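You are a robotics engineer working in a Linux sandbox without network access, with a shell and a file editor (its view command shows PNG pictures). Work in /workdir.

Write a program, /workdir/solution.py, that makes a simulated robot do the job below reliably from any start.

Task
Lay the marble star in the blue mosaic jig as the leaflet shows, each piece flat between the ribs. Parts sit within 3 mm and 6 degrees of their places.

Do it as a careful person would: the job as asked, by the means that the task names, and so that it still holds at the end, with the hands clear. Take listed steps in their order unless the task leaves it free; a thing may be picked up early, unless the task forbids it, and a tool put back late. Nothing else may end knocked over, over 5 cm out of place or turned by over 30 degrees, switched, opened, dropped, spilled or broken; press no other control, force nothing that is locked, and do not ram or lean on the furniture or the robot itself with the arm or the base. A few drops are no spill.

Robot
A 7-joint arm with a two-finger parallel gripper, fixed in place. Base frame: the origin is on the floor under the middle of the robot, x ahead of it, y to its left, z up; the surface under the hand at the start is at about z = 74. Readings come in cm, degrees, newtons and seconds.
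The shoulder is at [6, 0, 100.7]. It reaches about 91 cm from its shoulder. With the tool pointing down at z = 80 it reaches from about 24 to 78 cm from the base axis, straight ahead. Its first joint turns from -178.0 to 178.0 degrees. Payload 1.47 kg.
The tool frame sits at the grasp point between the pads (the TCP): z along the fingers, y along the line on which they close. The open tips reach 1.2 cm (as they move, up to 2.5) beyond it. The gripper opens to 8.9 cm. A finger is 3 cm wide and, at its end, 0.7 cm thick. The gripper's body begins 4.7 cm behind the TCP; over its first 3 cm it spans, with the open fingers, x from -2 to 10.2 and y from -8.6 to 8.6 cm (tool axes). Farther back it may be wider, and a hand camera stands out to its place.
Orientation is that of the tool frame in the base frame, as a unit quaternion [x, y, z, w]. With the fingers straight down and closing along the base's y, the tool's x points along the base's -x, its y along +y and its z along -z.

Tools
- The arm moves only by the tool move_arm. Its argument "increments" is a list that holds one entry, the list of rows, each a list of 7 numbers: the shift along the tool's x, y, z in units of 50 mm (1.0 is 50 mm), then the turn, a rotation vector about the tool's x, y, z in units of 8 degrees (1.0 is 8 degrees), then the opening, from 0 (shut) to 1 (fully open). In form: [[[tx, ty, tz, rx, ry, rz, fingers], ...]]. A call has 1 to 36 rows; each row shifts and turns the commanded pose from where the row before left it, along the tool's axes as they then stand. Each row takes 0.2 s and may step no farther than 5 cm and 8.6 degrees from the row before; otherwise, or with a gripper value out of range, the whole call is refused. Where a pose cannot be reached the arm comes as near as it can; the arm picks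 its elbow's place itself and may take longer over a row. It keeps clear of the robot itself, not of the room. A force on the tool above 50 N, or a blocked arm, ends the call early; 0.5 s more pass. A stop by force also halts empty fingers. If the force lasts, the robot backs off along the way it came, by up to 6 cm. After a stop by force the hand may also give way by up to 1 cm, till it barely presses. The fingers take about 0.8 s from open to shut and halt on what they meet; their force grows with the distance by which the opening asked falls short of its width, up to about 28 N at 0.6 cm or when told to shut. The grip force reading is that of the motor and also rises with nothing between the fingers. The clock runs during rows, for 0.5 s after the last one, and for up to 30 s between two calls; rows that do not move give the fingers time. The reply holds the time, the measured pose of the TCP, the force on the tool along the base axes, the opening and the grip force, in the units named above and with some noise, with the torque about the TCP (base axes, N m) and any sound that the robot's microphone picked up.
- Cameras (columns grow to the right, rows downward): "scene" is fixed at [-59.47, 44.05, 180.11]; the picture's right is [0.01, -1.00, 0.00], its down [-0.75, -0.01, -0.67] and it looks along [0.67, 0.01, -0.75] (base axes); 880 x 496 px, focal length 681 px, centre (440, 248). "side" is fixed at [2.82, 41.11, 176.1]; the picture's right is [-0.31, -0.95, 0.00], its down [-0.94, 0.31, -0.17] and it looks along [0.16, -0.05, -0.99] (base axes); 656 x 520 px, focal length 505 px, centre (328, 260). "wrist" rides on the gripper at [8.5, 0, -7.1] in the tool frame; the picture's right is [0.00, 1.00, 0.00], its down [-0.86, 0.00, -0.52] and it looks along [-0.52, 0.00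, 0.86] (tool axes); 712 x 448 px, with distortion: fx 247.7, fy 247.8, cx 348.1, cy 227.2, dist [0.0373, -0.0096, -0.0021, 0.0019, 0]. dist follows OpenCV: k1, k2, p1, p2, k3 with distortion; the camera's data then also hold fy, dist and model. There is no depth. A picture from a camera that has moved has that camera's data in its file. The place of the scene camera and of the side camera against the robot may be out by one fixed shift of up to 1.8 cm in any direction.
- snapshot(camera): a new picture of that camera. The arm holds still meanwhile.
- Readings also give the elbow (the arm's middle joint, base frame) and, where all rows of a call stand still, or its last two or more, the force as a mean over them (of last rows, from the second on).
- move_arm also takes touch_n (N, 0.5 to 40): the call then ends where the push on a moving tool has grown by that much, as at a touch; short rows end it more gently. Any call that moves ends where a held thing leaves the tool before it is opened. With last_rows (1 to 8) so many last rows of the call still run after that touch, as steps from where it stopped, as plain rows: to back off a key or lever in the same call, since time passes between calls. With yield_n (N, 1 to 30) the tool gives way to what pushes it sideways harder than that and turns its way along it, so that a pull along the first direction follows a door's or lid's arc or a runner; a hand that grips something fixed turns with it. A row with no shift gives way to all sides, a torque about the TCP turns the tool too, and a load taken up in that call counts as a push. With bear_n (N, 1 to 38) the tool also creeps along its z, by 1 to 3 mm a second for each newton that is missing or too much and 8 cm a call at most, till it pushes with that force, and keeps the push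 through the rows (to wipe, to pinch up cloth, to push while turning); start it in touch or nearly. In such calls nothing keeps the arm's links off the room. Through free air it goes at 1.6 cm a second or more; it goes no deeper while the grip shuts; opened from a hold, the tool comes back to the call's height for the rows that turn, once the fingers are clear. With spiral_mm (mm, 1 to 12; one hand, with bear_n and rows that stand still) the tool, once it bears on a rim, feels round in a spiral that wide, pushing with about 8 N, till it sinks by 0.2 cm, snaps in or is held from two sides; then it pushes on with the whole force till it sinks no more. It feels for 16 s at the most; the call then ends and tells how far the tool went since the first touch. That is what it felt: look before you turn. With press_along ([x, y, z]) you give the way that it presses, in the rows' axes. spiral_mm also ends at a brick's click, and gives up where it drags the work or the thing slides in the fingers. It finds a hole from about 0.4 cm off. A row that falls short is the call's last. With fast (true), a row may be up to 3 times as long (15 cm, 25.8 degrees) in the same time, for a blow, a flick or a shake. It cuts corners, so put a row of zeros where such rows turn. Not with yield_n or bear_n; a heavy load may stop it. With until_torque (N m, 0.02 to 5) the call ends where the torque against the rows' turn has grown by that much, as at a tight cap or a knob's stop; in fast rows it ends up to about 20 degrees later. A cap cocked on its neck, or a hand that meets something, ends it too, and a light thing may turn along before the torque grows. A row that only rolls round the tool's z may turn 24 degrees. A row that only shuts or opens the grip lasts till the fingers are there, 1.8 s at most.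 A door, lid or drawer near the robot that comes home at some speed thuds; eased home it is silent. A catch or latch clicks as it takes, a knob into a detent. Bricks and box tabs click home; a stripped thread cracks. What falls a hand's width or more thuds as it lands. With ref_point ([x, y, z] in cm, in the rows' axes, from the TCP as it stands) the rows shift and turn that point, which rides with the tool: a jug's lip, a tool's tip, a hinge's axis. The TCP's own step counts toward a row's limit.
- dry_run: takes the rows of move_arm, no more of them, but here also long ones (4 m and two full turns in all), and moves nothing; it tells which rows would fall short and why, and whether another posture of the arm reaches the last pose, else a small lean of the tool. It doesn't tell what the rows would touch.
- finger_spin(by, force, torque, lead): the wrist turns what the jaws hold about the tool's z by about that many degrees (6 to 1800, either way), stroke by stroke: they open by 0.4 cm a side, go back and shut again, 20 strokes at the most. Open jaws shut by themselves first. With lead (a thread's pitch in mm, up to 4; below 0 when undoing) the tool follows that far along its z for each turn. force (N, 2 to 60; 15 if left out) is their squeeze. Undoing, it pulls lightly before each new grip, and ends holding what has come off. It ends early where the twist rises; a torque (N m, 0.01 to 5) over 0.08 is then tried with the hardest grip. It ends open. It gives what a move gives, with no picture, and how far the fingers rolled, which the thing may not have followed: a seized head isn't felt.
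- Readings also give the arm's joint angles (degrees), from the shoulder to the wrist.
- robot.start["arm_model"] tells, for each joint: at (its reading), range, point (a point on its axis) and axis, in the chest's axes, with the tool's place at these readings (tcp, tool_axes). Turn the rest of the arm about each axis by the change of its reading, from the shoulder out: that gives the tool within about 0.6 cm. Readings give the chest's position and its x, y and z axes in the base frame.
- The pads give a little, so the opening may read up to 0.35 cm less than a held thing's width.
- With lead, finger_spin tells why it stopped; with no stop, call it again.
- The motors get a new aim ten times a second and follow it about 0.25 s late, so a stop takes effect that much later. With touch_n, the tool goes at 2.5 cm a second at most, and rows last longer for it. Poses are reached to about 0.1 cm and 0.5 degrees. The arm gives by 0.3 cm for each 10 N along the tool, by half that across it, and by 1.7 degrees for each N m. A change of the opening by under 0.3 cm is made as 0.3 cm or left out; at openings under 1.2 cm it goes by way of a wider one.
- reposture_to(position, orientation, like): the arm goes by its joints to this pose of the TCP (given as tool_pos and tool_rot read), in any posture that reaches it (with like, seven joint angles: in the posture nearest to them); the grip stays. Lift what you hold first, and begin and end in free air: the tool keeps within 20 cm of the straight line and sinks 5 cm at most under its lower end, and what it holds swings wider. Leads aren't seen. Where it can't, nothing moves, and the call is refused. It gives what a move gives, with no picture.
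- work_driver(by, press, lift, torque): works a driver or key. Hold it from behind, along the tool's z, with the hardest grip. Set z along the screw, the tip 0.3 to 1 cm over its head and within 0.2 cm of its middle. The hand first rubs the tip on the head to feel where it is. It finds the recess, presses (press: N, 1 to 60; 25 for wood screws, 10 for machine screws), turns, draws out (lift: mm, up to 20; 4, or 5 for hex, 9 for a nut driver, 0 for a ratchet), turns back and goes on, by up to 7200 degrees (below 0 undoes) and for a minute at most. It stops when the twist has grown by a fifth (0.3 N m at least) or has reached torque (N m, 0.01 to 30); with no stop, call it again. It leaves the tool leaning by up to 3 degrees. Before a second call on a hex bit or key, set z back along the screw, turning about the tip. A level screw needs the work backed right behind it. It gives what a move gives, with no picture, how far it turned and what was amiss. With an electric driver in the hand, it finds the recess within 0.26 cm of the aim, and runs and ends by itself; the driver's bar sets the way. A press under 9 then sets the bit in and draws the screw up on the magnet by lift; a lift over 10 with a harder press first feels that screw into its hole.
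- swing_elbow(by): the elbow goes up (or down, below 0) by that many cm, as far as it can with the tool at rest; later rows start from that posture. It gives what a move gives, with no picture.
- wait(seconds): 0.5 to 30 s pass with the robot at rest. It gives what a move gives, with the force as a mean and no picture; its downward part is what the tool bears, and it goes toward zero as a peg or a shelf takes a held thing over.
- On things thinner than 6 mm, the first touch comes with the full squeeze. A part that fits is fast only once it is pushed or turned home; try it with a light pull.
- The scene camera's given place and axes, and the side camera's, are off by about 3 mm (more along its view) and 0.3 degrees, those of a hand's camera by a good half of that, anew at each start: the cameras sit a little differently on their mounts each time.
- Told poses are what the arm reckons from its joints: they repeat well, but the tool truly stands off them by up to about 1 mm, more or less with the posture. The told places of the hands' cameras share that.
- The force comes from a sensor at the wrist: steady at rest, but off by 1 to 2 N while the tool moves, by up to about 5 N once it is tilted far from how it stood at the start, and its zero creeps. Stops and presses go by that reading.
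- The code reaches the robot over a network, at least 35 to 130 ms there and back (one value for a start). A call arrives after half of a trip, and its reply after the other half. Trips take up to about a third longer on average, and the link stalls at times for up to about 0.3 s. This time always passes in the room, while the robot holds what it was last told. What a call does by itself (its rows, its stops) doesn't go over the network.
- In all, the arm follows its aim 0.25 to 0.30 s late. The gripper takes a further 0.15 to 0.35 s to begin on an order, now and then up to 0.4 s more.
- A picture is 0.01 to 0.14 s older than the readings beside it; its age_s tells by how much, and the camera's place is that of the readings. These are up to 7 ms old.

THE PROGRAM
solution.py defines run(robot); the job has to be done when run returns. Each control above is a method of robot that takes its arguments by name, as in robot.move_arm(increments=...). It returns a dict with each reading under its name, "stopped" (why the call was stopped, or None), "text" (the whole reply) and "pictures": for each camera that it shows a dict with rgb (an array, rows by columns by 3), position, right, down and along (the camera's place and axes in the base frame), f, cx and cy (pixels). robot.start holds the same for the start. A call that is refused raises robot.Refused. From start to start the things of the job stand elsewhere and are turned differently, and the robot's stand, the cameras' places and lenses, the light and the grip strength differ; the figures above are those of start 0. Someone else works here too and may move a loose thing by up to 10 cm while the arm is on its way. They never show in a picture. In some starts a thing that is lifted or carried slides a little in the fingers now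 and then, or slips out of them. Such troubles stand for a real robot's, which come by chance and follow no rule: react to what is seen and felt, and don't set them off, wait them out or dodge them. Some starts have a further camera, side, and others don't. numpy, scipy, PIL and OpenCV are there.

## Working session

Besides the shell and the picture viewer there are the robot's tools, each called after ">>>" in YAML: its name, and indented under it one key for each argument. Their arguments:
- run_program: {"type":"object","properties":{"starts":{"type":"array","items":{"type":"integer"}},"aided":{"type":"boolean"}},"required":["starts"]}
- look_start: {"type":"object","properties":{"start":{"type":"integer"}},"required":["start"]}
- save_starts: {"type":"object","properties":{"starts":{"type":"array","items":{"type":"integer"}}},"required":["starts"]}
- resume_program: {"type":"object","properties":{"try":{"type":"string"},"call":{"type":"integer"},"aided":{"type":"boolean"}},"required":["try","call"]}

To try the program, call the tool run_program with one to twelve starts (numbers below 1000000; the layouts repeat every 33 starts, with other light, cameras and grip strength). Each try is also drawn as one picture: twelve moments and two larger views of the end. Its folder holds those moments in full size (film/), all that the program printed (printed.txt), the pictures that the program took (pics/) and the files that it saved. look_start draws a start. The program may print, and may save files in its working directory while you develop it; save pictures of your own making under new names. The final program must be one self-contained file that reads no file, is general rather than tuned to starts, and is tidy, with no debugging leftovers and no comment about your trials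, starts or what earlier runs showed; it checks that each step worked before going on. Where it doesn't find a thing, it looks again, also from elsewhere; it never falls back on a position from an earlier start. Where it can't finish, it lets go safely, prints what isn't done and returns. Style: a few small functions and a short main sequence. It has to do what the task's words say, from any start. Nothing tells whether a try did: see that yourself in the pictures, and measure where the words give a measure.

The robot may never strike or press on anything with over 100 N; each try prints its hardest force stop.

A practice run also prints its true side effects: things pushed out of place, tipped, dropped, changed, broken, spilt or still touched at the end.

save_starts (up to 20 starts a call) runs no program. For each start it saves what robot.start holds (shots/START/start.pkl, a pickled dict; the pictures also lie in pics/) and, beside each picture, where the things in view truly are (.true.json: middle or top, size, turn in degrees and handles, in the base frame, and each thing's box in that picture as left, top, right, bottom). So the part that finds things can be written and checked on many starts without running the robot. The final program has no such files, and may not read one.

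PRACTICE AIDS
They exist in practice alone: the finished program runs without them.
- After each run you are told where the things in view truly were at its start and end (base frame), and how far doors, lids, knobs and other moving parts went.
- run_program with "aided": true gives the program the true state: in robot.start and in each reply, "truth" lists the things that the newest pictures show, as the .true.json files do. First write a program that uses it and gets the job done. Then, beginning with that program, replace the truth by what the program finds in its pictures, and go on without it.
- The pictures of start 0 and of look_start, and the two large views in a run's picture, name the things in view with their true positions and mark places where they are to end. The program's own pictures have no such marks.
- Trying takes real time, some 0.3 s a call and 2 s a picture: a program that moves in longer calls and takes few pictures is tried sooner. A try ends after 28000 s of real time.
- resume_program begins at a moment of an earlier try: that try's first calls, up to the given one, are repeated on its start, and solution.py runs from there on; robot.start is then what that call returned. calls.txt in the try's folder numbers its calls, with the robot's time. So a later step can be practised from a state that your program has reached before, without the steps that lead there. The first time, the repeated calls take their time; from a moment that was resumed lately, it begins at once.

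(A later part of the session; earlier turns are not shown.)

```bash
cd /workdir && cat solution.py | head -c 29000
```

```text
"""Lay the marble star in the blue jig: green diamonds, red diamonds, white triangles, black squares.

Lengths are in cm, angles in degrees, forces in N. Poses are 4 x 4 matrices in the base frame.
"""
from contextlib import suppress
from copy import copy
from dataclasses import dataclass
from functools import cached_property
from itertools import product

import cv2
import numpy as np
from scipy.ndimage import gaussian_filter1d, map_coordinates
from scipy.optimize import least_squares
from scipy.spatial import ConvexHull
from scipy.spatial.transform import Rotation

TABLE = 74.0
THICK = 1.8                      # of every piece
STAR = 5.4                       # edge of the star, along the middle of a rib
RIM_IN, RIM_OUT = 9.13, 9.79     # half widths of the jig's rim
LUG = 2.4                        # size of the lugs by which the jig is screwed down
FLOOR, RIB, RIM = 0.8, 1.13, 1.2  # heights in the jig, over the table
FULL_OPEN, PAD = 8.89, 3.0       # the gripper's opening and the width of a finger


# ---------------------------------------------------------------- geometry

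def wrap(angle, period=360.0):
    return (angle + period / 2) % period - period / 2


def unit(angle):
    return np.array([np.cos(np.radians(angle)), np.sin(np.radians(angle)), 0.0])


def frame(xyz=(0, 0, 0), yaw=0.0, pitch=0.0, roll=0.0):
    pose = np.eye(4)
    pose[:3, :3] = Rotation.from_euler("ZYX", [yaw, pitch, roll], degrees=True).as_matrix()
    pose[:3, 3] = xyz
    return pose


def nudged(pose, step):
    """The pose shifted by step[:3] and turned by step[3:], both along its own axes."""
    change = frame(step[:3])
    change[:3, :3] = Rotation.from_rotvec(step[3:], degrees=True).as_matrix()
    return pose @ change


def apply(pose, points):
    return np.asarray(points, float) @ pose[:3, :3].T + pose[:3, 3]


def yaw_of(pose):
    return np.degrees(np.arctan2(pose[1, 0], pose[0, 0]))


def tilt_of(pose):
    return np.degrees(np.arccos(min(1.0, abs(pose[2, 2]))))


def flat_distance(a, b):
    return np.hypot(a[0] - b[0], a[1] - b[1])


def lattice(xs, ys, zs):
    return np.stack(np.meshgrid(xs, ys, zs, indexing="ij"), -1).reshape(-1, 3).astype(float)


def robust(errors, scale):
    """Lets errors beyond the scale count for little in a fit."""
    return scale * np.arcsinh(errors / scale)


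# ---------------------------------------------------------------- pictures

WOOD, BLUE, GREEN, RED, WHITE, GREY, BLACK, OTHER, HIDDEN = range(9)


def materials(rgb):
    """Labels each pixel by its colour and brightness against those of the table's wood."""
    r, g, b = np.moveaxis(np.log(cv2.GaussianBlur(rgb, (0, 0), 0.7) + 8), -1, 0)
    u, v, light = r - g, b - g, (r + g + b) / 3
    wood = (u > 0.03) & (u < 0.35) & (v < -0.1) & (light > 4.3)
    base = [np.median(x[wood]) for x in (u, v, light)] if wood.mean() > 0.02 else (0.17, -0.26, 5.0)
    u, v, light = u - base[0], v - base[1], light - base[2]
    return np.uint8(np.select(
        [(u < -0.34) & (v > 0.33), (u < -0.3) & (v < 0.25), u > 0.2, (abs(u) < 0.14) & (v < 0.13) & (light > -0.7),
         light < -0.4, (v > 0.13) & (light > 0.05), v > 0.13],
        [BLUE, GREEN, RED, WOOD, BLACK, WHITE, GREY], OTHER))


def told_pose(picture):
    u, _, vt = np.linalg.svd(np.array([picture[k] for k in ("right", "down", "along")]).T)
    pose = frame(picture["position"])
    pose[:3, :3] = u @ vt
    return pose


class View:
    """A picture with its camera."""

    def __init__(self, picture, pose):
        self.rgb = np.float32(picture["rgb"])
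        self.pose = pose
        self.focal = np.array([picture["f"], picture.get("fy", picture["f"])])
        self.centre = np.array([picture["cx"], picture["cy"]])
        self.dist = np.array(picture.get("dist", np.zeros(5)), float)
        self.labels = materials(self.rgb)
        self.clear = np.zeros(self.rgb.shape[:2], np.uint8)
        self.clear[3:-3, 3:-3] = 1

    def project(self, points, pose=None):
        pose = self.pose if pose is None else pose
        q = (points - pose[:3, 3]) @ pose[:3, :3]
        depth = np.maximum(q[..., 2], 1e-3)
        x, y = np.clip(q[..., 0] / depth, -2, 2), np.clip(q[..., 1] / depth, -2, 2)
        k1, k2, p1, p2, k3 = self.dist
        r = x * x + y * y
        gain = 1 + r * (k1 + r * (k2 + r * k3))
        return self.centre + self.focal * np.stack(
            [x * gain + 2 * p1 * x * y + p2 * (r + 2 * x * x),
             y * gain + p1 * (r + 2 * y * y) + 2 * p2 * x * y], -1)

    def hide(self, corners, margin=2):
        """Marks a convex body as standing in the way."""
        local = apply(np.linalg.inv(self.pose), corners)
        ahead = np.abs(local[:, :2]).max(1) < 2 * local[:, 2]
        if ahead.any():
            hull = cv2.convexHull(np.int32(self.project(corners[ahead]).round()))
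            cv2.fillConvexPoly(self.clear, hull, 0)
            cv2.polylines(self.clear, [hull], True, 0, 2 * margin)

    def without(self, bodies):
        """A copy of the view with these bodies hidden."""
        view = copy(self)
        view.clear = self.clear.copy()
        for corners in bodies:
            view.hide(corners)
        return view

    def sample(self, pixels):
        """Colours at the pixels (rows x columns x 2), and where they show the room."""
        pixels = np.float32(pixels)
        return (cv2.remap(self.rgb, pixels, None, cv2.INTER_CUBIC),
                cv2.remap(self.clear, pixels, None, cv2.INTER_NEAREST) > 0)

    def labels_at(self, points):
        pixels = np.int32(self.project(points).round())
        x, y = pixels[..., 0].clip(0, self.clear.shape[1] - 1), pixels[..., 1].clip(0, self.clear.shape[0] - 1)
        return np.where(self.clear[y, x], self.labels[y, x], HIDDEN)

    def from_above(self, grid, z):
        """The picture redrawn on a level grid at height z."""
        return self.sample(self.project(np.dstack([grid, np.full(grid.shape[:2], z)])))

    def profiles(self, points, normals, offsets):
        """Colours across edges: gives the pixels, their normals, the colours and which are usable."""
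        at = self.project(points)
        along = self.project(points + 0.01 * np.cross(normals, [0, 0, 1])) - at
        along /= np.linalg.norm(along, axis=1, keepdims=True) + 1e-9
        across = along[:, ::-1] * [-1, 1]
        across *= np.sign(np.sum((self.project(points + 0.01 * normals) - at) * across, 1))[:, None]
        line = at[:, None] + offsets[:, None] * across[:, None]
        colours, clear = zip(*(self.sample(line + k * along[:, None]) for k in (-1.5, -0.5, 0.5, 1.5)))
        return at, across, np.mean(colours, 0), np.all(clear, (0, 2))


def level_grid(centre, half, step):
    ticks = np.arange(-half, half + step / 2, step)
    return np.dstack(np.meshgrid(centre[0] + ticks, centre[1] + ticks))


def is_blue(rgb):
    r, g, b = np.moveaxis(rgb, -1, 0)
    return (r < 0.62 * b) & (g < 0.92 * b) & (g > 1.15 * r) & (b > 45)


def peaks(score, offsets):
    """For each row of the score: the offset of its peak, and its height (0 where it has none)."""
    rows, best = np.arange(len(score)), score.argmax(1)
    k = best.clip(1, len(offsets) - 2)
    a, b, c = score[rows, k - 1], score[rows, k], score[rows, k + 1]
    shift = np.clip((a - c) / (2 * (a - 2 * b + c) - 1e-9), -1, 1)
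    return offsets[k] + shift * (offsets[1] - offsets[0]), np.where(best == k, b, 0)


# ---------------------------------------------------------------- the jig

def spot_jig(view, centre, half):
    """Rough pose of the blue square in a view, and how much of it shows."""
    step = 0.3
    grid = level_grid(centre, half, step)
    rgb, clear = view.from_above(grid, TABLE + RIM)
    blue = np.float32(is_blue(rgb) & clear)
    local = level_grid((0, 0), 17, step)
    best = (0.0, None)
    for yaw in np.arange(-45, 45, 1.5):
        side = np.abs(local @ frame(yaw=yaw)[:2, :2]).max(2)
        inside, ring = side < RIM_OUT, (side >= RIM_OUT) & (side < RIM_OUT + 2)
        score = cv2.filter2D(blue, -1, np.float32(1.0 * inside - ring) / inside.sum(), borderType=cv2.BORDER_CONSTANT)
        k = np.unravel_index(score.argmax(), score.shape)
        if score[k] > best[0]:
            best = (score[k], frame([*grid[k], TABLE], yaw))
    return best


def jig_edges():
    """Points and normals in the jig's frame: outer rim edge (sort 0), inner rim edge (1), ribs (2)."""
    rows = []
    for angle in range(0, 360, 90):
        out = unit(angle)
        for t in np.linspace(-8.5, 8.5, 25):
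            rows.append((out * RIM_OUT + t * unit(angle + 90) + [0, 0, RIM], out, 0))
            rows.append((out * RIM_IN + t * unit(angle + 90) + [0, 0, RIM], -out, 1))
    for angle in range(0, 360, 45):
        for start, way in ((0, angle), (1, angle + 45), (1, angle - 45)):
            for t in np.linspace(0.2, 0.8, 5):
                rows.append((STAR * (start * unit(angle) + t * unit(way)) + [0, 0, RIB], unit(way + 90), 2))
    return [np.array(column) for column in zip(*rows)]


def match_outline(view, jig, search):
    """Finds where the blue ends, which can't be taken for another edge: (jig points, pixels, pixel normals)."""
    points, normals, sort = jig_edges()
    points, normals = points[sort == 0], normals[sort == 0]
    facing = np.sum((apply(np.linalg.inv(jig), view.pose[:3, 3]) - points) * normals, 1) > 0
    points[facing, 2] = 0
    offsets = np.arange(-search - 2, search + 2.1, 0.25)
    at, across, colours, clear = view.profiles(apply(jig, points), normals @ jig[:3, :3].T, offsets)
    tone = np.log(colours.clip(0) + 10)
    shift, strength = peaks(gaussian_filter1d(tone[..., 0] - tone[..., 2], 4, axis=1, order=1) * 4, offsets)
    good = clear & (strength > 0.05) & is_blue(colours[:, 0])
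    return points[good], (at + shift[:, None] * across)[good], across[good]


def match_jig(view, jig, search):
    """Finds the jig's rim and ribs near where they should be: (jig points, pixels, pixel normals)."""
    points, normals, sort = jig_edges()
    offsets = np.arange(-search - 2, search + 2.1, 0.25)
    at, across, colours, clear = view.profiles(apply(jig, points), normals @ jig[:3, :3].T, offsets)
    grey = np.log(colours.mean(2) + 10)
    slope = gaussian_filter1d(grey, 2, axis=1, order=1) * 4
    ridge = -gaussian_filter1d(grey, 3, axis=1, order=2) * 16
    score = np.choose(sort[:, None], [np.abs(slope), -slope, ridge])
    shift, strength = peaks(score[:, 8:-8], offsets[8:-8])
    good = clear & (strength > 0.02) & is_blue(np.where(sort[:, None] == 0, colours[:, 0], colours.mean(1)))
    return points[good], (at + shift[:, None] * across)[good], across[good]


def fit_jig(views, jig):
    """Fits a nudge of the hand's camera on its mount (6 numbers) and the jig's x, y and yaw.

    Gives the jig's pose, the nudge and the share of the jig's edges that were found.
    """
    def moved(x):
        return nudged(jig, [x[6], x[7], 0, 0, 0, x[8]])

    def errors(x):
        return np.concatenate([np.sum((view.project(apply(moved(x), points), nudged(told, x[:6])) - pixels) * across, 1)
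                               for view, told, (points, pixels, across) in zip(views, poses, matches)])

    x, spread, poses = np.zeros(9), np.r_[[0.3] * 6, 2, 2, 5], [view.pose for view in views]
    for match, search in ((match_outline, 20), (match_outline, 8), (match_jig, 3), (match_jig, 2), (match_jig, 1.5)):
        matches = [match(view, moved(x), search) for view in views]
        x = least_squares(lambda x: np.r_[robust(errors(x), 0.3), 2 * x / spread], x, x_scale=spread).x
        for view, told in zip(views, poses):
            view.pose = nudged(told, x[:6])
    return moved(x), x[:6], np.sum(np.abs(errors(x)) < 0.5) / (len(views) * len(jig_edges()[0]))


def lug_share(views, jig):
    """How much blue there is where the lugs should be, at both ends of the jig's x axis."""
    out = RIM_OUT + LUG * np.linspace(0.3, 0.9, 4)
    points = apply(jig, lattice(np.r_[out, -out], LUG * np.linspace(-0.4, 0.4, 5), [FLOOR]))
    return np.mean([view.labels_at(points) == BLUE for view in views])


# ---------------------------------------------------------------- the leaflets

SHEET_WIDTH, SHEET_HEIGHT, SHEET_LEAN = 42.0, 29.7, 30.0
UP_SHEET = frame(pitch=SHEET_LEAN)[:3, 2]


def spot_leaflets(views, jig, bearing):
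    """The sheets that lean behind the jig. A sheet's frame lies in the middle of its foot, z up along it."""
    step, found = 0.5, []
    xs, ys, ups = np.arange(RIM_OUT + 2, 45, step), np.arange(-100, 70, step), (-1.0, 1.0, 3.0, 6.0, 9.0)
    half = round(SHEET_WIDTH / 2 / step)
    ends = np.r_[[-1] * 3, [1] * 3, [0] * (2 * half - 5), [1] * 3, [-1] * 3] / 6
    for yaw in bearing + np.arange(-50, 50, 2):
        if abs(wrap(yaw - yaw_of(jig), 90)) > 12:
            continue
        base = frame(jig[:3, 3], yaw)
        points = apply(base, lattice(xs, ys, [0]) + np.outer(ups, UP_SHEET)[:, None]).reshape(len(ups), len(xs), -1, 3)
        labels = np.array([view.labels_at(points) for view in views])
        seen = np.sum(labels != HIDDEN, 0)
        paper = np.sum((labels == WHITE) | (labels == GREY), 0) / np.maximum(seen, 1)
        foot = cv2.blur((paper[1] - paper[0]) * (seen[0] > 0), (2 * half + 1, 3))
        score = foot + 0.4 * cv2.filter2D(paper[1:].mean(0), -1, ends[None]) * (foot > 0.25)
        found += [(score[i, j], base @ frame([xs[i], ys[j], 0], pitch=SHEET_LEAN))
                  for j, i in enumerate(score.argmax(0)) if score[i, j] > 0.45]
    sheets = []
    for _, pose in sorted(found, key=lambda f: -f[0]):
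        if all(abs(apply(np.linalg.inv(sheet), pose[:3, 3])[1]) > SHEET_WIDTH - 4 for sheet in sheets):
            sheets.append(pose)
    return sheets


def sheet_points(sheet):
    return apply(sheet, lattice([0], np.linspace(-0.5, 0.5, 22) * SHEET_WIDTH, np.linspace(0, SHEET_HEIGHT, 16)))


def sheet_distance(sheet, points):
    """How far the points are from the sheet and from the room behind it."""
    x, y, _ = apply(np.linalg.inv(sheet), points).T
    over = points[:, 2] - TABLE - SHEET_HEIGHT * UP_SHEET[2]
    return np.linalg.norm(np.maximum(0, [-x, np.abs(y) - SHEET_WIDTH / 2, over]), axis=0)

# ---------------------------------------------------------------- the arm

MAX_TURN = 172.0
ARM_LENGTH, WRIST_OFFSET, HAND_LENGTH = 64.9, 7.6, 24.7


def tip_length(width):
    """How far the finger tips reach beyond the TCP; they swing out on links as the gripper shuts."""
    return np.sqrt(5.5 ** 2 - (3.55 - (FULL_OPEN - width) / 2) ** 2) - 3.0


def stance_at(place, turn, lean=0.0, pitch=0.0):
    """How the hand stands: the TCP's x, y and z, then three angles.

    Turn is the direction of the hand's camera, counted from straight out from the shoulder; it is near the
    last joint's angle and so must not wrap. Lean tips the fingers away from the shoulder. Pitch tips them
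    toward the camera's side, about the line on which they close.
    """
    return np.r_[place, turn, lean, pitch]


def shifted(stance, by):
    return stance + np.r_[by, 0, 0, 0]


def raised(stance, by):
    return shifted(stance, [0, 0, by])


def finger_parts(width):
    """The corners of the convex parts of both fingers and their links, in the tool frame."""
    pad, tip = width / 2, tip_length(width)
    parts = [lattice((-1.55, 1.55), (pad, pad + 0.75), (tip, tip - 4)),
             lattice((-1.55, 1.55), (pad + 0.3, pad + 1.3), (tip - 1.8, tip - 5)),
             np.vstack([lattice((-1.7, 1.7), (pad + 0.3, pad + 1.8), (tip - 3.6, tip - 5)),
                        lattice((-1.7, 1.7), (pad + 0.3, pad + 4.6), (tip - 6.4, tip - 7))])]
    return [part * [1, side, 1] for part in parts for side in (1, -1)]


def hand_balls(width):
    """The hand as balls in the tool frame: rows of x, y, z and radius."""
    fingers = np.vstack(finger_parts(width))
    body = [(8.5, 0, -7.1, 2.4), (5, 0, -9, 3.5), (0, 0, -9, 5), (0, 0, -16, 6.5), (0, 0, -24, 6.5)]
    return np.vstack([np.c_[fingers, np.zeros(len(fingers))], body])


def hide_hand(view, tool, width):
    """Marks what the fingers, their links and the gripper's body cover in the hand's picture."""
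    for part in finger_parts(width):
        view.hide(apply(tool, part), 1)
    view.clear[int(view.project(apply(tool, [2, 0, -4.4]))[1]):] = 0


class Arm:
    """Moves the hand through stances and takes pictures."""

    def __init__(self, robot):
        self.robot = robot
        self.reading = robot.start
        self.shoulder = np.add(robot.start["chest position"], robot.start["arm_model"]["point"][1])
        self.camera = np.linalg.inv(self.pose) @ told_pose(robot.start["pictures"]["wrist"])
        self.width = FULL_OPEN
        self.aim = self.pose
        self.stance = stance_at(self.place, self.turn_to(self.place, yaw_of(self.aim)))
        self.stance[3] = wrap(self.stance[3] + robot.start["joint angles"][6]) - robot.start["joint angles"][6]

    @property
    def place(self):
        return np.array(self.reading["tool_pos"], float)

    @property
    def pose(self):
        pose = frame(self.place)
        pose[:3, :3] = Rotation.from_quat(self.reading["tool_rot"]).as_matrix()
        return pose

    @property
    def opening(self):
        return self.reading["gripper_width"]

    def bearing(self, point):
        return np.degrees(np.arctan2(point[1] - self.shoulder[1], point[0] - self.shoulder[0]))

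    def out(self, distance, bearing, z):
        return np.r_[(self.shoulder + distance * unit(bearing))[:2], z]

    def turn_to(self, point, yaw):
        return wrap(yaw - self.bearing(point))

    def pose_at(self, stance):
        return frame(stance[:3], self.bearing(stance), -stance[4]) @ frame(yaw=stance[3], pitch=-stance[5], roll=180)

    def slack(self, stance):
        """How much farther the arm could stretch at the stance."""
        axis = self.pose_at(stance)[:3, 2]
        way = stance[:3] - HAND_LENGTH * axis - self.shoulder
        return ARM_LENGTH - np.hypot(way @ axis, np.linalg.norm(np.cross(way, axis)) - WRIST_OFFSET)

    def path(self, stances, step=4.0):
        """The way through the stances, cut into steps that a row can make."""
        path = [np.array(stances[0], float)]
        for goal in np.array(stances[1:], float):
            start = path[-1]
            swing = np.abs(goal - start)[3:].sum() + 1.3 * abs(self.bearing(goal) - self.bearing(start))
            count = int(np.ceil(max(np.linalg.norm((goal - start)[:3]) / step, swing / 7.5, 1)))
            path += list(np.linspace(start, goal, count + 1)[1:])
        return path

    def rows(self, stances):
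        """The rows that take the commanded pose through the stances."""
        rows = []
        for goal in map(self.pose_at, stances):
            step = np.linalg.inv(self.aim) @ goal
            turn = Rotation.from_matrix(step[:3, :3]).as_rotvec(degrees=True)
            step = np.r_[step[:3, 3] / max(1, np.linalg.norm(step[:3, 3]) / 4.9), turn / max(1, np.linalg.norm(turn) / 8.4)]
            self.aim = nudged(self.aim, step)
            rows.append([float(v) for v in (*step[:3] / 5, *step[3:] / 8, self.width / FULL_OPEN)])
        return rows

    def go(self, *stances, width=None, step=4.0, rest=1, **options):
        """Goes through the stances; tells whether it got there."""
        self.width = self.width if width is None else min(width, FULL_OPEN)
        path = self.path([self.stance, *stances], step)
        path = path[1:] + [path[-1]] * rest
        for first in range(0, len(path), 36):
            part = path[first:first + 36]
            self.reading = self.robot.move_arm(increments=[self.rows(part)], **options)
            if self.reading["stopped"] or np.linalg.norm(self.place - self.aim[:3, 3]) > 0.8:
                self.aim = self.pose
                self.stance = np.r_[self.place, min(part, key=lambda s: np.linalg.norm(self.pose_at(s) - self.aim))[3:]]
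                self.stance[3] += wrap(yaw_of(self.aim) - yaw_of(self.pose_at(self.stance)))
                return False
            self.stance = part[-1]
        if len(path) > rest + 2:
            self.correct_aim()
        return True

    def correct_aim(self):
        """Draws the reckoned commanded pose toward the measured one, so that errors don't add up."""
        off = np.linalg.inv(self.aim) @ self.pose
        step = np.r_[off[:3, 3], Rotation.from_matrix(off[:3, :3]).as_rotvec(degrees=True)]
        far = np.linalg.norm(step[:3]) > 0.2 or np.linalg.norm(step[3:]) > 0.8
        self.aim = nudged(self.aim, step * (1 if far else 0.25))

    def sink(self, stance, gently, **options):
        """Goes to the stance from above, the last cm gently, and stops at a touch."""
        return self.go(*(raised(stance, h) for h in np.arange(round(gently * 10), -1, -1) / 10),
                       step=0.5, touch_n=3.5, **options)

    def grip(self, width):
        self.go(width=width, rest=4)

    def straighten(self):
        """Puts the elbow back on top and undoes the twist that the upper arm gathers as the hand turns."""
        if abs(self.reading["joint angles"][2]) > 30:
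            self.reading = self.robot.swing_elbow(by=20)
        if abs(self.reading["joint angles"][2]) > 50:
            bearing, turn = self.bearing(self.place), self.stance[3]
            upright = stance_at(self.out(44, bearing, TABLE + 21), turn)
            self.go(raised(self.stance, max(0, upright[2] - self.stance[2])), upright)
            self.reading = self.robot.swing_elbow(by=20)
            with suppress(self.robot.Refused):
                self.reading = self.robot.reposture_to(
                    position=list(self.reading["tool_pos"]), orientation=list(self.reading["tool_rot"]),
                    like=[float(angle) for angle in (bearing, 0, 0, 120, 0, 60, -turn)])
            self.aim = self.pose

    def look(self, camera="wrist"):
        picture = self.robot.snapshot(camera=camera)["pictures"][camera]
        if camera != "wrist":
            return View(picture, told_pose(picture))
        view = View(picture, self.pose @ self.camera)
        hide_hand(view, self.pose, self.opening)
        return view

# ---------------------------------------------------------------- the pieces

@dataclass(eq=False)
class Pinch:
    """A way to hold a shape: the directions of the tool's x and y, and the highest points that the pads touch."""
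    heading: float
    across: np.ndarray
    middle: np.ndarray
    width: float
    touches: np.ndarray
    risk: float = 0.3        # of the piece twisting or squeezing out
    central: bool = False    # only such a pinch sets a piece exactly enough for laying it


@dataclass(eq=False)
class Shape:
    """A piece's frame lies in the middle of its top face. Headings are those of its central pinches."""
    name: str
    corners: np.ndarray
    period: int
    headings: tuple

    def __post_init__(self):
        self.corners = np.c_[self.corners, np.zeros(len(self.corners))]
        self.sides = np.roll(self.corners, -1, 0) - self.corners
        self.normals = np.cross(self.sides, [0, 0, 1]) / np.linalg.norm(self.sides, axis=1)[:, None]
        self.body = np.vstack([self.corners, self.corners - [0, 0, THICK]])
        self.border = self.outline(np.linspace(0.1, 0.9, 5))
        self.rims = np.vstack([self.outline(np.linspace(0, 1, 25)) - [0, 0, down] for down in (0, THICK)])
        self.middle = self.corners.mean(0)
        self.centre = self.body.mean(0)
        self.face = np.vstack([self.middle + k * (self.border - self.middle) for k in (0.25, 0.5, 0.75)])
        pinches = [self.pinch(heading, shift) for heading in np.arange(-180, 180, 22.5) for shift in np.arange(-4, 4.1, 0.5)]
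        self.pinches = [pinch for pinch in pinches if pinch]

    def outline(self, shares):
        return (shares[:, None, None] * self.sides + self.corners).reshape(-1, 3)

    def pinch(self, heading, shift):
        """The pinch with the pads that far off the origin, or None where they would squeeze the shape out."""
        points = self.outline(np.linspace(0, 1, 200))
        x, y = points @ unit(heading), points @ unit(heading + 90)
        under, well_under = np.abs(x - shift) < PAD / 2, np.abs(x - shift) < PAD / 2 - 0.3
        if not well_under.any() or np.ptp(y[well_under]) < max(1.5, np.ptp(y[under]) - 0.28):
            return None
        low, high = y[under].min(), y[under].max()
        a, b = (under & (np.abs(y - edge) < 0.03) for edge in (low, high))
        if max(x[a].min() - x[b].max(), x[b].min() - x[a].max()) > 0.05:
            return None
        middle = shift * unit(heading) + (low + high) / 2 * unit(heading + 90) - [0, 0, THICK / 2]
        touches = np.array([points[a].mean(0), points[b].mean(0)])
        taper = high - low - np.ptp(y[well_under])
        risk = 0.3 * flat_distance(touches.mean(0), self.middle) + 4 * taper + 0.5 * (high - low > 5.5)
        return Pinch(heading, unit(heading + 90), middle, high - low, touches, risk, shift == 0 and heading in self.headings)


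DIAMOND = Shape("diamond", [(4.465, 0), (0, 1.85), (-4.465, 0), (0, -1.85)], 180, (22.5, -22.5, 157.5, -157.5))
TRIANGLE = Shape("triangle", [(-1.668, 0), (1.668, -3.335), (1.668, 3.335)], 360, (90, -90))
SQUARE = Shape("square", [(2.5, -2.5), (2.5, 2.5), (-2.5, 2.5), (-2.5, -2.5)], 90, (0, 90, -180, -90))
SHAPES = {"green": DIAMOND, "red": DIAMOND, "white": TRIANGLE, "black": SQUARE}
LABELS = {"green": GREEN, "red": RED, "white": WHITE, "black": BLACK}


@dataclass(eq=False)
class Piece:
    colour: str
    pose: np.ndarray
    score: float = 0.0

    @property
    def shape(self):
        return SHAPES[self.colour]

    @property
    def name(self):
        return f"{self.colour} {self.shape.name}"

    @property
    def place(self):
        return self.pose[:3, 3]

    @property
    def on_table(self):
        return self.place[2] < TABLE + THICK + 0.42 and tilt_of(self.pose) < 8

    @cached_property
    def body(self):
        return apply(self.pose, self.shape.body)

    @cached_property
    def footprint(self):
        return ConvexHull(self.body[:, :2]).equations

    def covers(self, points, margin):
        return np.all(points[:, :2] @ self.footprint[:, :2].T + self.footprint[:, 2] < margin, 1)

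    def pinches(self):
        """By the edges while the piece is fairly level, by the faces where it is steep."""
        shape, tilt = self.shape, tilt_of(self.pose)
        level = np.degrees(np.arctan2(-self.pose[2, 0], self.pose[2, 1]))
        faces = [Pinch(level + turn, np.eye(3)[2], shape.centre, THICK, shape.body[[self.body[:, 2].argmax()]])
                 for turn in (0, 180)]
        return shape.pinches * bool(tilt < 55) + faces * bool(tilt > 25)


def slopes(rgb, angles, clear, strict):
    """For each direction of the normal, the slope of the colours per pixel where an edge runs that way."""
    tone = cv2.GaussianBlur(np.log(rgb.clip(0) + 20), (0, 0), 0.8)
    dy, dx = cv2.erode(np.float32(clear), np.ones((3, 3)))[..., None] * np.gradient(tone, axis=(0, 1))
    xx, xy, yy = (cv2.GaussianBlur(np.sum(a * b, 2), (0, 0), 0.5) for a, b in ((dx, dx), (dx, dy), (dy, dy)))
    for nx, ny, _ in np.float32([unit(angle) for angle in angles]):
        across = nx * nx * xx + 2 * nx * ny * xy + ny * ny * yy
        yield np.sqrt(np.maximum(0, across - strict * (xx + yy - across)))


def line_strengths(view, grid, z, angles):
    """For each direction of the normal, how clearly a straight edge runs through each grid point, 0 to 1."""
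    step = float(grid[0, 1, 0] - grid[0, 0, 0])
    rgb, clear = view.from_above(grid, z)
    local, maps = level_grid((0, 0), step * np.ceil(2.0 / step), step), []
    for angle, slope in zip(angles, slopes(rgb, angles, clear, 7)):
        nx, ny, _ = unit(angle)
        kernel = np.maximum(0, 1 - np.abs(local @ [nx, ny]) / step) * (np.abs(local @ [ny, -nx]) < 1.9)
        maps.append(cv2.filter2D(slope / (slope + 0.4 * step), -1, np.float32(kernel / kernel.sum())))
    return maps


def outline_guesses(view, centre, half, shapes, step=0.2):
    """Poses at which all sides of a shape lie on edges: a list of (shape, pose, how clearly)."""
    grid = level_grid(centre, half + 3, step)
    angles = np.arange(0, 180, 5.625)
    upper, lower = (line_strengths(view, grid, z, angles) for z in (TABLE + THICK, TABLE))
    to_camera = np.float32(view.pose[:2, 3] - grid)
    votes = []
    for k, angle in enumerate(np.r_[angles, angles + 180]):
        facing = to_camera @ np.float32(unit(angle)[:2]) > 0
        a, b = upper[k % len(angles)], lower[k % len(angles)]
        vote = np.where(facing, 0.35 * (a + b) + 0.3 * np.maximum(a, b), a)
        votes.append(np.pad(np.log(vote + 0.03), 20, constant_values=-4))
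    size, guesses = len(grid), []
    for shape in shapes:
        best, best_yaw = np.full((size, size), -9, np.float32), np.zeros((size, size))
        first = np.degrees(np.arctan2(shape.normals[:, 1], shape.normals[:, 0]))
        for yaw in np.arange(0, shape.period, 5.625):
            middles = apply(frame(yaw=yaw), shape
```

```bash
cd /workdir && ls runs/031_start2000 && ls runs/031_start2000/pics | tail -5; ls runs/031_start2000/film; cat runs/031_start2000/printed.txt; tail -c +29001 solution.py | head -c 27000
```

```text
calls.txt
film
film.png
pics
printed.txt
solution.py
351_wrist.png
360_wrist.json
360_wrist.png
362_wrist.json
362_wrist.png
00_0s.png
01_18s.png
02_56s.png
03_80s.png
04_104s.png
05_134s.png
06_189s.png
07_235s.png
08_292s.png
09_361s.png
10_496s.png
11_568s.png
The grip on a white triangle failed; looking again.
A black square sits on a rib; pushing it in.
The star is laid.
.corners + shape.sides / 2)[:, :2]
            total = np.mean([votes[round((yaw + angle) / 5.625) % len(votes)][y:y + size, x:x + size]
                             for angle, (x, y) in zip(first, 20 + np.int32((middles / step).round()))], 0)
            best_yaw[total > best] = yaw
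            best = np.maximum(best, total)
        summit = (best == cv2.dilate(best, np.ones((5, 5)))) & (best > np.log(0.22))
        guesses += [(shape, frame([*grid[k], TABLE + THICK], best_yaw[k]), np.exp(best[k]))
                    for k in zip(*np.nonzero(summit))]
    return guesses


def edge_peak(view, points, normal, search, side=0.0):
    """The strongest edge along a straight run of points: (its pixel, its normal, its strength, usable points).

    The pixel belongs to the middle of the usable points. A side other than 0 limits the search there.
    """
    offsets = np.arange(-search - 1.5, search + 1.6, 0.25)
    _, across, colours, clear = view.profiles(points, np.tile(normal, (len(points), 1)), offsets)
    if clear.sum() < 4:
        return None
    slope = gaussian_filter1d(np.log(colours[clear].clip(0) + 20), 2, axis=1, order=1) * 4
    score = np.linalg.norm(np.median(slope, 0), axis=1) * np.exp(-0.5 * (offsets / (1.2 * search)) ** 2)
    (shift,), (strength,) = peaks((score * (offsets * side < side ** 2 + 1e-9))[None, 5:-5], offsets[5:-5])
    across = across[clear].mean(0)
    return view.project(points[clear].mean(0)) + shift * across, across, strength, clear


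def match_piece(view, shape, pose, search, feet):
    """Looks for the middle of the piece's bevelled top edges and maybe for its foot, each edge in two halves.

    Gives rows of (point in the piece's frame, pixel, pixel normal, strength, trust, number of the half).
    """
    camera, rows = apply(np.linalg.inv(pose), view.pose[:3, 3]), []
    for half in range(2 * len(shape.sides)):
        corner, side, normal = shape.corners[half // 2], shape.sides[half // 2], shape.normals[half // 2]
        edge = corner + (np.linspace(0.08, 0.5, 9) + 0.42 * (half % 2))[:, None] * side
        upper, lower = edge - 0.05 * normal - [0, 0, 0.06], edge - 0.025 * normal - [0, 0, THICK]
        a, b, c = view.project(apply(pose, [upper[0], upper[-1], lower[0]]))
        flank = abs(np.linalg.det([b - a, c - a])) / (np.linalg.norm(b - a) + 1e-9)
        if (camera - corner) @ normal < 0:
            lines = [(upper, 0, 1)]
        elif flank < 3.5:
            lines = [(lower if feet else upper, 0, 1)]
        else:
            lines = [(upper, 0.6 * flank, 0.4), (lower, -0.6 * flank, 1)][:1 + feet]
        for points, limit, trust in lines:
            peak = edge_peak(view, apply(pose, points), pose[:3, :3] @ normal, search, limit)
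            if peak:
                pixel, across, strength, used = peak
                rows.append([*points[used].mean(0), *pixel, *across, strength, trust * strength / (strength + 0.05), half])
    return np.array(rows).reshape(-1, 10)


# How far a piece may be off a guess: x, y, z and the turns about them.
FLAT = np.array([1.0, 1.0, 0.001, 0.01, 0.01, 10.0])
HELD = np.array([0.5, 0.06, 0.1, 0.1, 0.2, 0.4])
CARRIED = np.array([0.05, 0.06, 0.07, 0.1, 0.5, 0.4])


def fit_piece(views, shape, guess, spread=FLAT, heading=0.0, feet=True):
    """Refines a pose on the edges; gives it and, for each side, how well it shows there (nan: hidden).

    The spread counts from the guess along the piece's axes, turned by the heading.
    """
    def moved(x):
        return nudged(guess @ axes, x) @ axes.T

    def errors(x):
        pose = moved(x)
        return np.concatenate([np.sum((view.project(apply(pose, m[:, :3])) - m[:, 3:5]) * m[:, 5:7], 1)
                               for view, m in zip(views, matches)])

    x, axes = np.zeros(6), frame(yaw=heading)
    for search in (5, 3, 3):
        matches = [match_piece(view, shape, moved(x), search, feet) for view in views]
        strength, trust, half = np.vstack(matches)[:, 7:].T
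        if len(trust) < 4:
            return guess, np.zeros(len(shape.sides))
        x = least_squares(lambda x: np.r_[robust(errors(x), 0.15 * search) * trust, 0.4 * x / spread], x,
                          x_scale=spread, max_nfev=15).x
    shown = np.exp(-0.5 * (errors(x) * np.maximum(trust, 0.5)) ** 2) * np.tanh(strength / 0.1)
    sides = [shown[half // 2 == k] for k in range(len(shape.sides))]
    return moved(x), np.array([(side.mean() + np.sort(side)[len(side) // 2:].mean()) / 2 if len(side) else np.nan
                               for side in sides])


def agreement(sides, hidden=0.4):
    """One figure for all sides, 0 to 1; it is low as soon as one side doesn't show."""
    return np.prod(0.02 + np.nan_to_num(sides, nan=hidden)) ** 0.5


def face_share(view, colour, pose):
    """How much of the top face has the piece's colour (glare counts in part); None where it is hidden."""
    face = view.labels_at(apply(pose, SHAPES[colour].face))
    if np.mean(face == HIDDEN) > 0.3:
        return None
    shares = np.bincount(face, minlength=HIDDEN + 1) / np.sum(face != HIDDEN)
    own = shares[LABELS[colour]]
    return own + min(0.9, 0.5 + 2 * own) * (shares[GREY] + shares[WHITE] * (colour != "white"))


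def best_face(views, colour, pose):
    return max(face_share(view, colour, pose) or 0 for view in views)


def likeness(view, colour, pose, slack):
    """How much the view shows such a piece within the slack of that pose, and other things round it, 0 to 1."""
    shape, inside = SHAPES[colour], face_share(view, colour, pose)
    if inside is None:
        return None
    camera = apply(np.linalg.inv(pose), view.pose[:3, 3])
    facing = np.sum((camera - shape.corners) * shape.normals, 1) > 0
    border = shape.border.reshape(5, -1, 3)
    rim = view.labels_at(apply(pose, border - (slack + np.linalg.norm(camera) / 150) * shape.normals))
    ring = view.labels_at(apply(pose, border + 0.5 * shape.normals - np.outer(facing, [0, 0, THICK])))
    bare = ((rim == WOOD) | (rim == BLUE)).mean(0)
    ground = np.sum((ring <= RED) & (ring != LABELS[colour])) / max(1, np.sum(ring != HIDDEN))
    return inside * (1 - 0.7 * bare.max()) * (1 - 0.4 * np.mean(ring == LABELS[colour])) * min(1, 0.4 + 1.2 * ground)


def rate(views, colour, pose, slack=0.1):
    scores = [s for s in (likeness(view, colour, pose, slack) for view in views) if s is not None]
    return np.mean(scores) if scores else 0.0


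def spot_pieces(views, colours, centre, half):
    """The pieces of these colours that lie flat on the table round the centre, the likeliest first."""
    shapes = list(dict.fromkeys(SHAPES[c] for c in colours))
    guesses = [Piece(colour, pose, vote * rate(views, colour, pose, 0.45))
               for view in views for shape, pose, vote in outline_guesses(view, centre, half, shapes)
               for colour in colours if SHAPES[colour] is shape]
    found = []
    for guess in sorted((g for g in guesses if g.score > 0.18), key=lambda g: -g.score):
        if not any(flat_distance(guess.place, p.place) < 2.5 and p.score > 0.7 for p in found):
            pose, sides = fit_piece(views, guess.shape, guess.pose)
            found.append(Piece(guess.colour, pose, agreement(sides) * rate(views, guess.colour, pose)))
    best = []
    for piece in sorted(found, key=lambda p: -p.score):
        if piece.score > 0.2 and all(flat_distance(piece.place, p.place) > 3 for p in best):
            best.append(piece)
    return best


# ---------------------------------------------------------------- fallen pieces

class Evidence:
    """What a view holds for and against a piece of one colour, in any pose, besides the known pieces."""

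    def __init__(self, view, colour, known):
        self.view, self.shape = view, SHAPES[colour]
        expected = np.full(view.labels.shape, HIDDEN, np.uint8)
        for piece in sorted(known, key=lambda p: -np.linalg.norm(p.place - view.pose[:3, 3])):
            cv2.fillConvexPoly(expected, cv2.convexHull(np.int32(view.project(piece.body).round())), LABELS[piece.colour])
        labels = np.where(view.labels == GREY, WHITE, view.labels)
        own = labels == LABELS[colour]
        against = ~own & ((labels <= RED) | (labels == expected))
        self.area = cv2.GaussianBlur((np.float32(own & (labels != expected)) - against) * view.clear, (0, 0), 1.0)
        self.edges = np.array([cv2.GaussianBlur(slope / (slope + 0.02) - 0.25, (0, 0), 1.0) * view.clear
                               for slope in slopes(view.rgb, range(90, 270, 10), view.clear, 4)])

    def near(self, points):
        """How much of the colour shows round the points."""
        blurred = cv2.GaussianBlur(self.area, (0, 0), 0.9 * self.view.focal[0] / (self.view.pose[2, 3] - TABLE))
        return map_coordinates(blurred, self.view.project(points).T[::-1], order=0)

    def weigh(self, turns, centres):
        """For each pose: how well it explains the picture, and how sure that makes one of it, 0 to 1."""
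        view, core, n = self.view, self.shape.body - self.shape.centre, len(self.shape.corners)
        start, end, left, right = np.array([edge for k in range(n) for edge in (
            (k, (k + 1) % n, k, n), (n + k, n + (k + 1) % n, k, n + 1), (k, n + k, k, (k - 1) % n))]).T
        normals = np.vstack([self.shape.normals, [0, 0, 1], [0, 0, -1]])
        facing = np.einsum("nij,ni->nj", turns, view.pose[:3, 3] - centres) @ normals.T > (core @ normals.T).max(0)
        corners = view.project(np.einsum("nij,kj->nki", turns, core) + centres[:, None]) @ [1, 1j]
        middle, cm = corners.mean(1, keepdims=True), (centres - view.pose[:3, 3]) @ view.pose[:3, 2:3] / view.focal[0]
        a, b = corners[:, start] - middle, corners[:, end] - middle
        fans = np.abs((a.conj() * b).imag) / 2 * cm ** 2 * (facing[:, left] != facing[:, right])
        lengths = np.abs(b - a) * cm * (facing[:, left] | facing[:, right])
        pixels = middle + np.reshape([0.35, 0.7, 0.92, 1.0, 1.3], (-1, 1, 1, 1)) * np.linspace(a, b, 11)[1::2]
        y, x = (np.int32(z + 0.5).clip(0, size - 1) for z, size in zip((pixels.imag, pixels.real), self.area.shape))
        inside, outside = self.area[y[:3], x[:3]], self.area[y[4], x[4]]
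        area = np.sum(fans * inside.mean((0, 1)), 1)
        edge = np.sum(lengths * self.edges[np.int32(np.angle(b - a, True) / 10 + 18.5) % 18, y[3], x[3]].mean(0), 1)
        misfit = np.sum(fans * (outside.clip(0).mean(0) - 2 * inside.clip(max=0).mean((0, 1))), 1) / fans.sum(1)
        sure = np.clip([area / fans.sum(1) / 0.3, edge / lengths.sum(1) / 0.45, 1 - 2 * misfit], 0, 1).prod(0)
        return np.array([area + edge, sure])


def fit_fallen(evidence, colour, place):
    """The pose near the place that explains the pictures best, by a random search that narrows down."""
    shape, random = SHAPES[colour], np.random.default_rng(0)
    turns, centres = Rotation.random(2000, random_state=0).as_matrix(), place + 0.6 * random.normal(size=(2000, 3))
    groups = 2000
    for keep, scale in zip(np.int32(np.geomspace(200, 4, 16)), np.geomspace(0.6, 0.04, 16)):
        centres[:, 2] = np.maximum(centres[:, 2], TABLE - (turns[:, 2] @ (shape.body - shape.centre).T).min(1))
        scores, sure = np.mean([seen.weigh(turns, centres) for seen in evidence], 0)
        best = scores.reshape(groups, -1).argmax(1) + len(scores) // groups * np.arange(groups)
        best, groups = best[np.argsort(-scores[best])[:keep]], keep
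        steps = scale * random.normal(size=(keep, 2000 // keep, 6)) * random.uniform(size=(keep, 2000 // keep, 1))
        steps[:, 0] = 0
        steps, parents = steps.reshape(-1, 6), best.repeat(2000 // keep)
        turns = Rotation.from_rotvec(steps[:, 3:] / 2.5).as_matrix() @ turns[parents]
        centres = centres[parents] + steps[:, :3]
    pose = frame(centres[0])
    pose[:3, :3] = turns[0]
    return Piece(colour, pose @ frame(roll=180 * (pose[2, 2] < 0)) @ frame(-shape.centre), sure[best[0]])


def spot_fallen(views, colour, centre, half, known):
    """Up to three pieces of the colour round the centre that may lean on something or stand on edge."""
    evidence = [Evidence(view, colour, known) for view in views]
    ticks = np.arange(-half, half, 0.5)
    points = lattice(centre[0] + ticks, centre[1] + ticks, TABLE + np.arange(1, 4, 0.7))
    votes = np.array([seen.near(points) for seen in evidence])
    votes, found = votes.mean(0) + votes.min(0), []
    while len(found) < 3 and votes.max() > 0.1:
        place = points[votes.argmax()]
        piece = fit_fallen(evidence, colour, place)
        if piece.on_table:
            level = frame([*piece.place[:2], TABLE + THICK], yaw_of(piece.pose))
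            piece = Piece(colour, fit_piece(views, piece.shape, level)[0], piece.score)
        found.append(piece)
        votes[flat_distance(points.T, place) < 4.5] = 0
    return found

# ---------------------------------------------------------------- the star

# Colour, distance and direction of a cell from the middle of the jig, and its yaw; each comes four times.
RINGS = (("green", 4.989, 22.5, 22.5), ("red", 4.989, 67.5, 67.5), ("white", 7.35, 0, 0), ("black", 9.218, 45, 0))
SEATED = TABLE + FLOOR + THICK   # top of a piece in its cell
DEEP, SHALLOW = 1.1, 0.85       # grip depths; a shallow grip keeps the fingers over the laid neighbours
HOVER = TABLE + 9.5              # TCP height for looks at a piece and for ways with an empty hand
SLIDES = (0, 0.25, 0.4, 0.55)    # how far a piece may have sunk in the fingers on its way
GRIP_REACH, FULL_REACH = 70.8, 88.5  # from the shoulder, with the fingers straight down and leaning
MAX_TRIES, MAX_SURVEYS = 30, 9
PITCHES = (10, 20, 30, 40, 50)   # for pieces that can't be gripped from straight above
PULL = 7.0                       # how far the fingers go when they rake a piece
TIPPING = 45                     # lean at which a piece that is held by its faces falls flat


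class Stuck(Exception):
    """The job can't go on."""


@dataclass(eq=False)
class Cell(Piece):
    """A piece as it is to lie in the jig."""
    filled: bool = False
    disturbed: bool = False


@dataclass(eq=False)
class Grip:
    """A planned grip; once it is made, local is the piece's pose in the tool's frame."""
    piece: Piece
    pinch: Pinch
    stance: np.ndarray
    opening: float  # of the fingers on their way down
    depth: float    # of the finger tips under the piece's top
    cost: float
    local: np.ndarray = None

    @property
    def exact(self):
        return self.pinch.central and self.piece.on_table and not self.stance[5] and self.depth > SHALLOW - 0.15


class Job:
    def __init__(self, robot):
        self.arm = Arm(robot)
        self.jig = None
        self.sag = 0.0           # how much higher the arm reads than the tool truly is
        self.sheets = []
        self.loose = []          # pieces seen outside their cells
        self.blocked = []        # tool poses at which the fingers met something
        self.lost = []           # where pieces should have been but weren't found
        self.overview = []       # the views of the last survey
        self.spare = []          # pieces that were taken from the table since then, as they lay
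        self.surveys = 0
        self.tries = dict.fromkeys(SHAPES, 0)
        self.cells = [Cell(colour, None) for colour, *_ in RINGS for _ in range(4)]

    def empty(self, colour):
        return [cell for cell in self.cells if cell.colour == colour and not cell.filled]

    def laid(self):
        return [cell for cell in self.cells if cell.filled]

    def on_jig(self, points, margin=0.0):
        """Whether the points lie over the jig or over one of its two lugs."""
        x, y, _ = np.moveaxis(np.abs(apply(np.linalg.inv(self.jig), points)) - margin, -1, 0)
        return (y < RIM_OUT) & (x < RIM_OUT + LUG * (y < LUG / 2))

    def height(self, tips, width, pitch=0.0):
        """The TCP height that puts the lowest edge of the finger tips at that true height."""
        return tips + unit(pitch) @ [tip_length(width), PAD / 2, 0] + self.sag

    # ------------------------------------------------------------ getting about

    def room(self, stances, width):
        """The least distance between the hand and the leaflets on the way through the stances."""
        balls = hand_balls(width)
        points = np.array([apply(self.arm.pose_at(s), balls[:, :3]) for s in self.arm.path(stances, 2.0)])
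        return min([np.min(sheet_distance(sheet, points.reshape(-1, 3)).reshape(len(points), -1) - balls[:, 3])
                    for sheet in self.sheets], default=99)

    def drawn_back(self, stance):
        """The stance moved so far in front of the leaflets that the hand can turn freely."""
        stance = np.array(stance, float)
        for sheet in self.sheets:
            away = unit(yaw_of(sheet))
            if sheet_distance(sheet, stance[None, :3])[0] < 25:
                stance[:3] -= away * max(0, (stance[:3] - sheet[:3, 3]) @ away + 13)
        return stance

    def travel(self, goal, width=None, **options):
        """Lifts the hand, then goes to the goal, round the leaflets where needed."""
        width = self.arm.width if width is None else width
        up = raised(self.arm.stance, max(0, min(goal[2], HOVER) - self.arm.stance[2]))
        routes = ([up, goal], [up, self.drawn_back(up), self.drawn_back(goal), goal])
        route = max(routes, key=lambda r: min(3, self.room(r, max(width, self.arm.width))))
        return self.arm.go(*route, width=width, **options)

    def look(self):
        view = self.arm.look()
        for sheet in self.sheets:
            view.hide(sheet_points(sheet))
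        return view

    def look_from(self, stance):
        self.travel(stance, FULL_OPEN)
        return self.look()

    def by_jig(self, out, left, up, turn, lean=0):
        """A stance counted from the jig, as the shoulder sees it."""
        return stance_at(apply(frame(self.jig[:3, 3], self.arm.bearing(self.jig[:3, 3])), [out, left, up]), turn, lean)

    def feel(self, pose):
        """Touches with shut fingers at the pose; gives how much higher the surface is than the pose."""
        stance = stance_at([*pose[:2, 3], self.height(pose[2, 3], 0)], self.nearest_turn(pose, 90))
        self.travel(raised(stance, 2.5), 0, rest=2)
        self.arm.sink(raised(stance, -0.5), 1.0, rest=2)
        return self.arm.place[2] - stance[2]

    def nearest_turn(self, pose, period, heading=0.0):
        """The turn nearest to the present one that sets the tool's x along the heading, give or take periods."""
        turns = [self.arm.turn_to(pose[:3, 3], yaw_of(pose) + heading + k) for k in range(0, 360, period)]
        return min(turns, key=lambda turn: abs(turn - self.arm.stance[3]) + 999 * (abs(turn) > MAX_TURN))

    # ------------------------------------------------------------ looking round

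    def find_jig(self):
        """Finds the jig roughly from afar, then exactly from close by, along with the hand camera's mount."""
        arm = self.arm
        for way in (None, 0, 45, -45, 90):
            if way is not None:
                arm.go(stance_at(arm.out(42, way, TABLE + 34), 90))
            score, self.jig = max((spot_jig(arm.look(camera), arm.shoulder[:2] + (25, 0), 65)
                                   for camera in ("scene", "wrist")), key=lambda found: found[0])
            if score > 0.6 and self.measure_jig():
                return
        raise Stuck("the blue jig was not found")

    def measure_jig(self):
        sense = np.sign(self.arm.stance[3]) or 1
        score, jig = spot_jig(self.look_from(self.by_jig(0, 0, 20, 135 * sense)), self.jig[:2, 3], 20)
        if score < 0.6:
            return False
        self.jig, views = jig, []
        for turn, side, up in ((135, 6, 13), (45, -6, 10), (-45, 6, 13), (-135, -6, 10)):
            self.arm.straighten()  # the arm's own error differs with its posture
            views.append(self.look_from(self.by_jig(*(side * unit(turn * sense + 90))[:2], up, turn * sense)))
        self.jig, mount, found = fit_jig(views, jig)
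        if found < 0.35 or np.abs(mount).max() > 0.9:
            return False
        self.arm.camera = nudged(self.arm.camera, mount)
        self.jig = max((self.jig, self.jig @ frame(yaw=90)), key=lambda jig: lug_share(views, jig))
        for cell, ((_, distance, way, yaw), quarter) in zip(self.cells, product(RINGS, (0, 90, 180, 270))):
            cell.pose = self.jig @ frame(yaw=quarter) @ frame(distance * unit(way) + [0, 0, FLOOR + THICK], yaw)
        return True

    def feel_floor(self):
        self.arm.straighten()
        poses = [cell.pose @ frame([0, 0, -THICK]) for cell in self.empty("black")]
        above = self.feel(min(poses, key=lambda pose: flat_distance(pose[:3, 3], self.arm.shoulder)))
        self.sag = above if abs(above) < 0.3 else 0.0

    def lookouts(self):
        """Stances to look over the table from; later rounds come closer and from other sides."""
        if self.surveys % 3 == 0:
            return [self.by_jig(out, left, 28, 0, 20) for out, left in ((-12, -4), (3, 16), (3, -24))]
        stances = []
        for way in np.arange(0, 360, 60) + 30 * self.surveys:
            places = [self.by_jig(*(distance * unit(way))[:2], 20, turn)
                      for distance in (22, 16, 10, 0) for turn in ((90, 0, -90), (-90, 150, 90))[self.surveys % 2]]
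            stances += [s for s in places if 25 < flat_distance(s, self.arm.shoulder) < GRIP_REACH - 5
                        and self.room([s], FULL_OPEN) > 4][:1]
        return stances

    def plausible(self, pieces, score):
        """Those of the sighted pieces that score so well and can be loose ones within reach."""
        return [p for p in pieces if p.score > score and not (p.on_table and self.on_jig(p.place, -1.2))
                and all(np.linalg.norm(p.place - cell.place) > 1.2 for cell in self.laid())
                and flat_distance(p.place, self.jig[:3, 3]) < 48 and flat_distance(p.place, self.arm.shoulder) < FULL_REACH]

    def survey(self):
        """Looks over the table for the leaflets and for the pieces that are still to be laid."""
        self.arm.straighten()
        views = [self.look_from(stance) for stance in self.lookouts()]
        if not self.sheets:
            self.sheets = spot_leaflets(views, self.jig, self.arm.bearing(self.jig[:3, 3]))
            views = [view.without(map(sheet_points, self.sheets)) for view in views]
        colours = [colour for colour in SHAPES if self.empty(colour)]
        self.loose = self.plausible(spot_pieces(views, colours, self.jig[:3, 3], 46), 0.2)
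        self.overview, self.spare = views, []
        self.surveys += 1

    def bare(self, points):
        """Whether these points of the table are free, by the last survey and by what was moved since."""
        free = np.any([view.labels_at(points) == WOOD for view in self.overview], 0)
        for piece in self.spare:
            free |= piece.covers(points, 0.7)
        for piece in self.loose:
            free &= ~piece.covers(points, 0.2)
        return free & ~self.on_jig(points)

    def ground(self, points):
        """The height of the highest known thing under the points."""
        known = self.laid() + [piece for piece in self.loose if piece.score > 0.45]
        tops = [piece.body[:, 2].max() for piece in known if piece.covers(points, 0.15).any()]
        return max(tops + [TABLE + (RIM + 0.1) * self.on_jig(points, 0.1).any()])

    # ------------------------------------------------------------ taking a piece

    def plan_grip(self, piece, pinch, pitch, view):
        """How the pinch can be made from above, or None; the cost weighs all that may spoil it."""
        middle = apply(piece.pose, pinch.touches.mean(0) if pitch else pinch.middle)
        axes = frame([*middle[:2], TABLE + THICK], yaw_of(piece.pose @ frame(yaw=pinch.heading)))
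        turn = self.arm.turn_to(middle, yaw_of(axes))
        slant = np.linalg.norm(np.cross(piece.pose[:3, :3] @ pinch.across, axes[:3, 1]))
        x, y, _ = np.abs(apply(np.linalg.inv(axes) @ piece.pose, piece.shape.rims)).T
        plain = piece.on_table and not pitch
        opening = 2 * y[x < PAD / 2 + 0.2 + pitch / 50].max(initial=0) + (1.0 if plain else 1.3)
        across = np.linspace(pinch.width / 2 + 0.25, opening / 2 + 0.85, 4)
        prints = apply(axes, lattice(np.linspace(-1.6, 1.6, 9), np.r_[across, -across], [0]))
        top = apply(piece.pose, pinch.touches)[:, 2].min()
        deep = SHALLOW if pinch.central and plain and self.crowded(piece.colour) else DEEP + 2 * slant + 0.3 * bool(pitch)
        depth = min(deep, top - self.ground(prints) - 0.08)
        place = apply(axes, [-pitch / 100, 0, 0])
        stance = stance_at([*place[:2], self.height(top - depth, pinch.width, pitch)], turn, 0, pitch)
        if abs(turn) > MAX_TURN or depth < 0.22 + pitch / 100 or opening > FULL_OPEN or self.arm.slack(stance) < 1.5:
            return None
        room = self.room([stance], opening)
        cost = max(0, 4 - room) / 4 + 3 * slant + pitch / 40 + abs(turn - self.arm.stance[3]) / 400
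        grip = Grip(piece, pinch, stance, opening, depth, cost)
        if grip.exact:
            grip.cost += self.best_cell(piece, pinch.heading, turn)[0] / 200 + 2 * (deep - depth)
        else:
            grip.cost += 3 + pinch.risk + 1.2 / depth
        grip.cost += sum(4 * (abs(pose[:3, 1] @ axes[:3, 1]) > 0.95) * np.exp(-flat_distance(pose[:3, 3], middle))
                         for pose in self.blocked)
        if view:
            crowd = np.isin(view.labels_at(prints), list(LABELS.values())) & ~self.on_jig(prints)
            grip.cost += 8 * crowd.mean()
        return grip if room > 0.6 else None

    def best_grip(self, piece, view=None, pitches=(0,)):
        view = view and view.without([piece.body])
        grips = [self.plan_grip(piece, pinch, pitch, view) for pinch in piece.pinches() for pitch in pitches]
        return min(filter(None, grips), key=lambda grip: grip.cost, default=None)

    def best_cell(self, piece, heading, turn):
        """The empty cell that the held piece gets to with the least swing: (swing, cell, turn there)."""
        ways = []
        for cell in self.empty(piece.colour):
            for k in range(0, 360, piece.shape.period):
                there = self.arm.turn_to(cell.place, yaw_of(cell.pose) + heading + k)
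                ways.append((abs(there - turn) + 3 * max(0, abs(there) - 135) + 999 * (abs(there) > MAX_TURN), cell, there))
        return min(ways, key=lambda way: way[0])

    def viewpoint(self, piece):
        """A stance that has the piece in the middle of the hand's picture."""
        arm, grip = self.arm, self.best_grip(piece)
        bearing = arm.bearing(piece.place)
        if grip or self.on_jig(piece.place):
            distance = min(flat_distance(piece.place, arm.shoulder), GRIP_REACH - 1)
            turn = grip.stance[3] if grip else np.clip(arm.stance[3], -150, 150)
            ret
```

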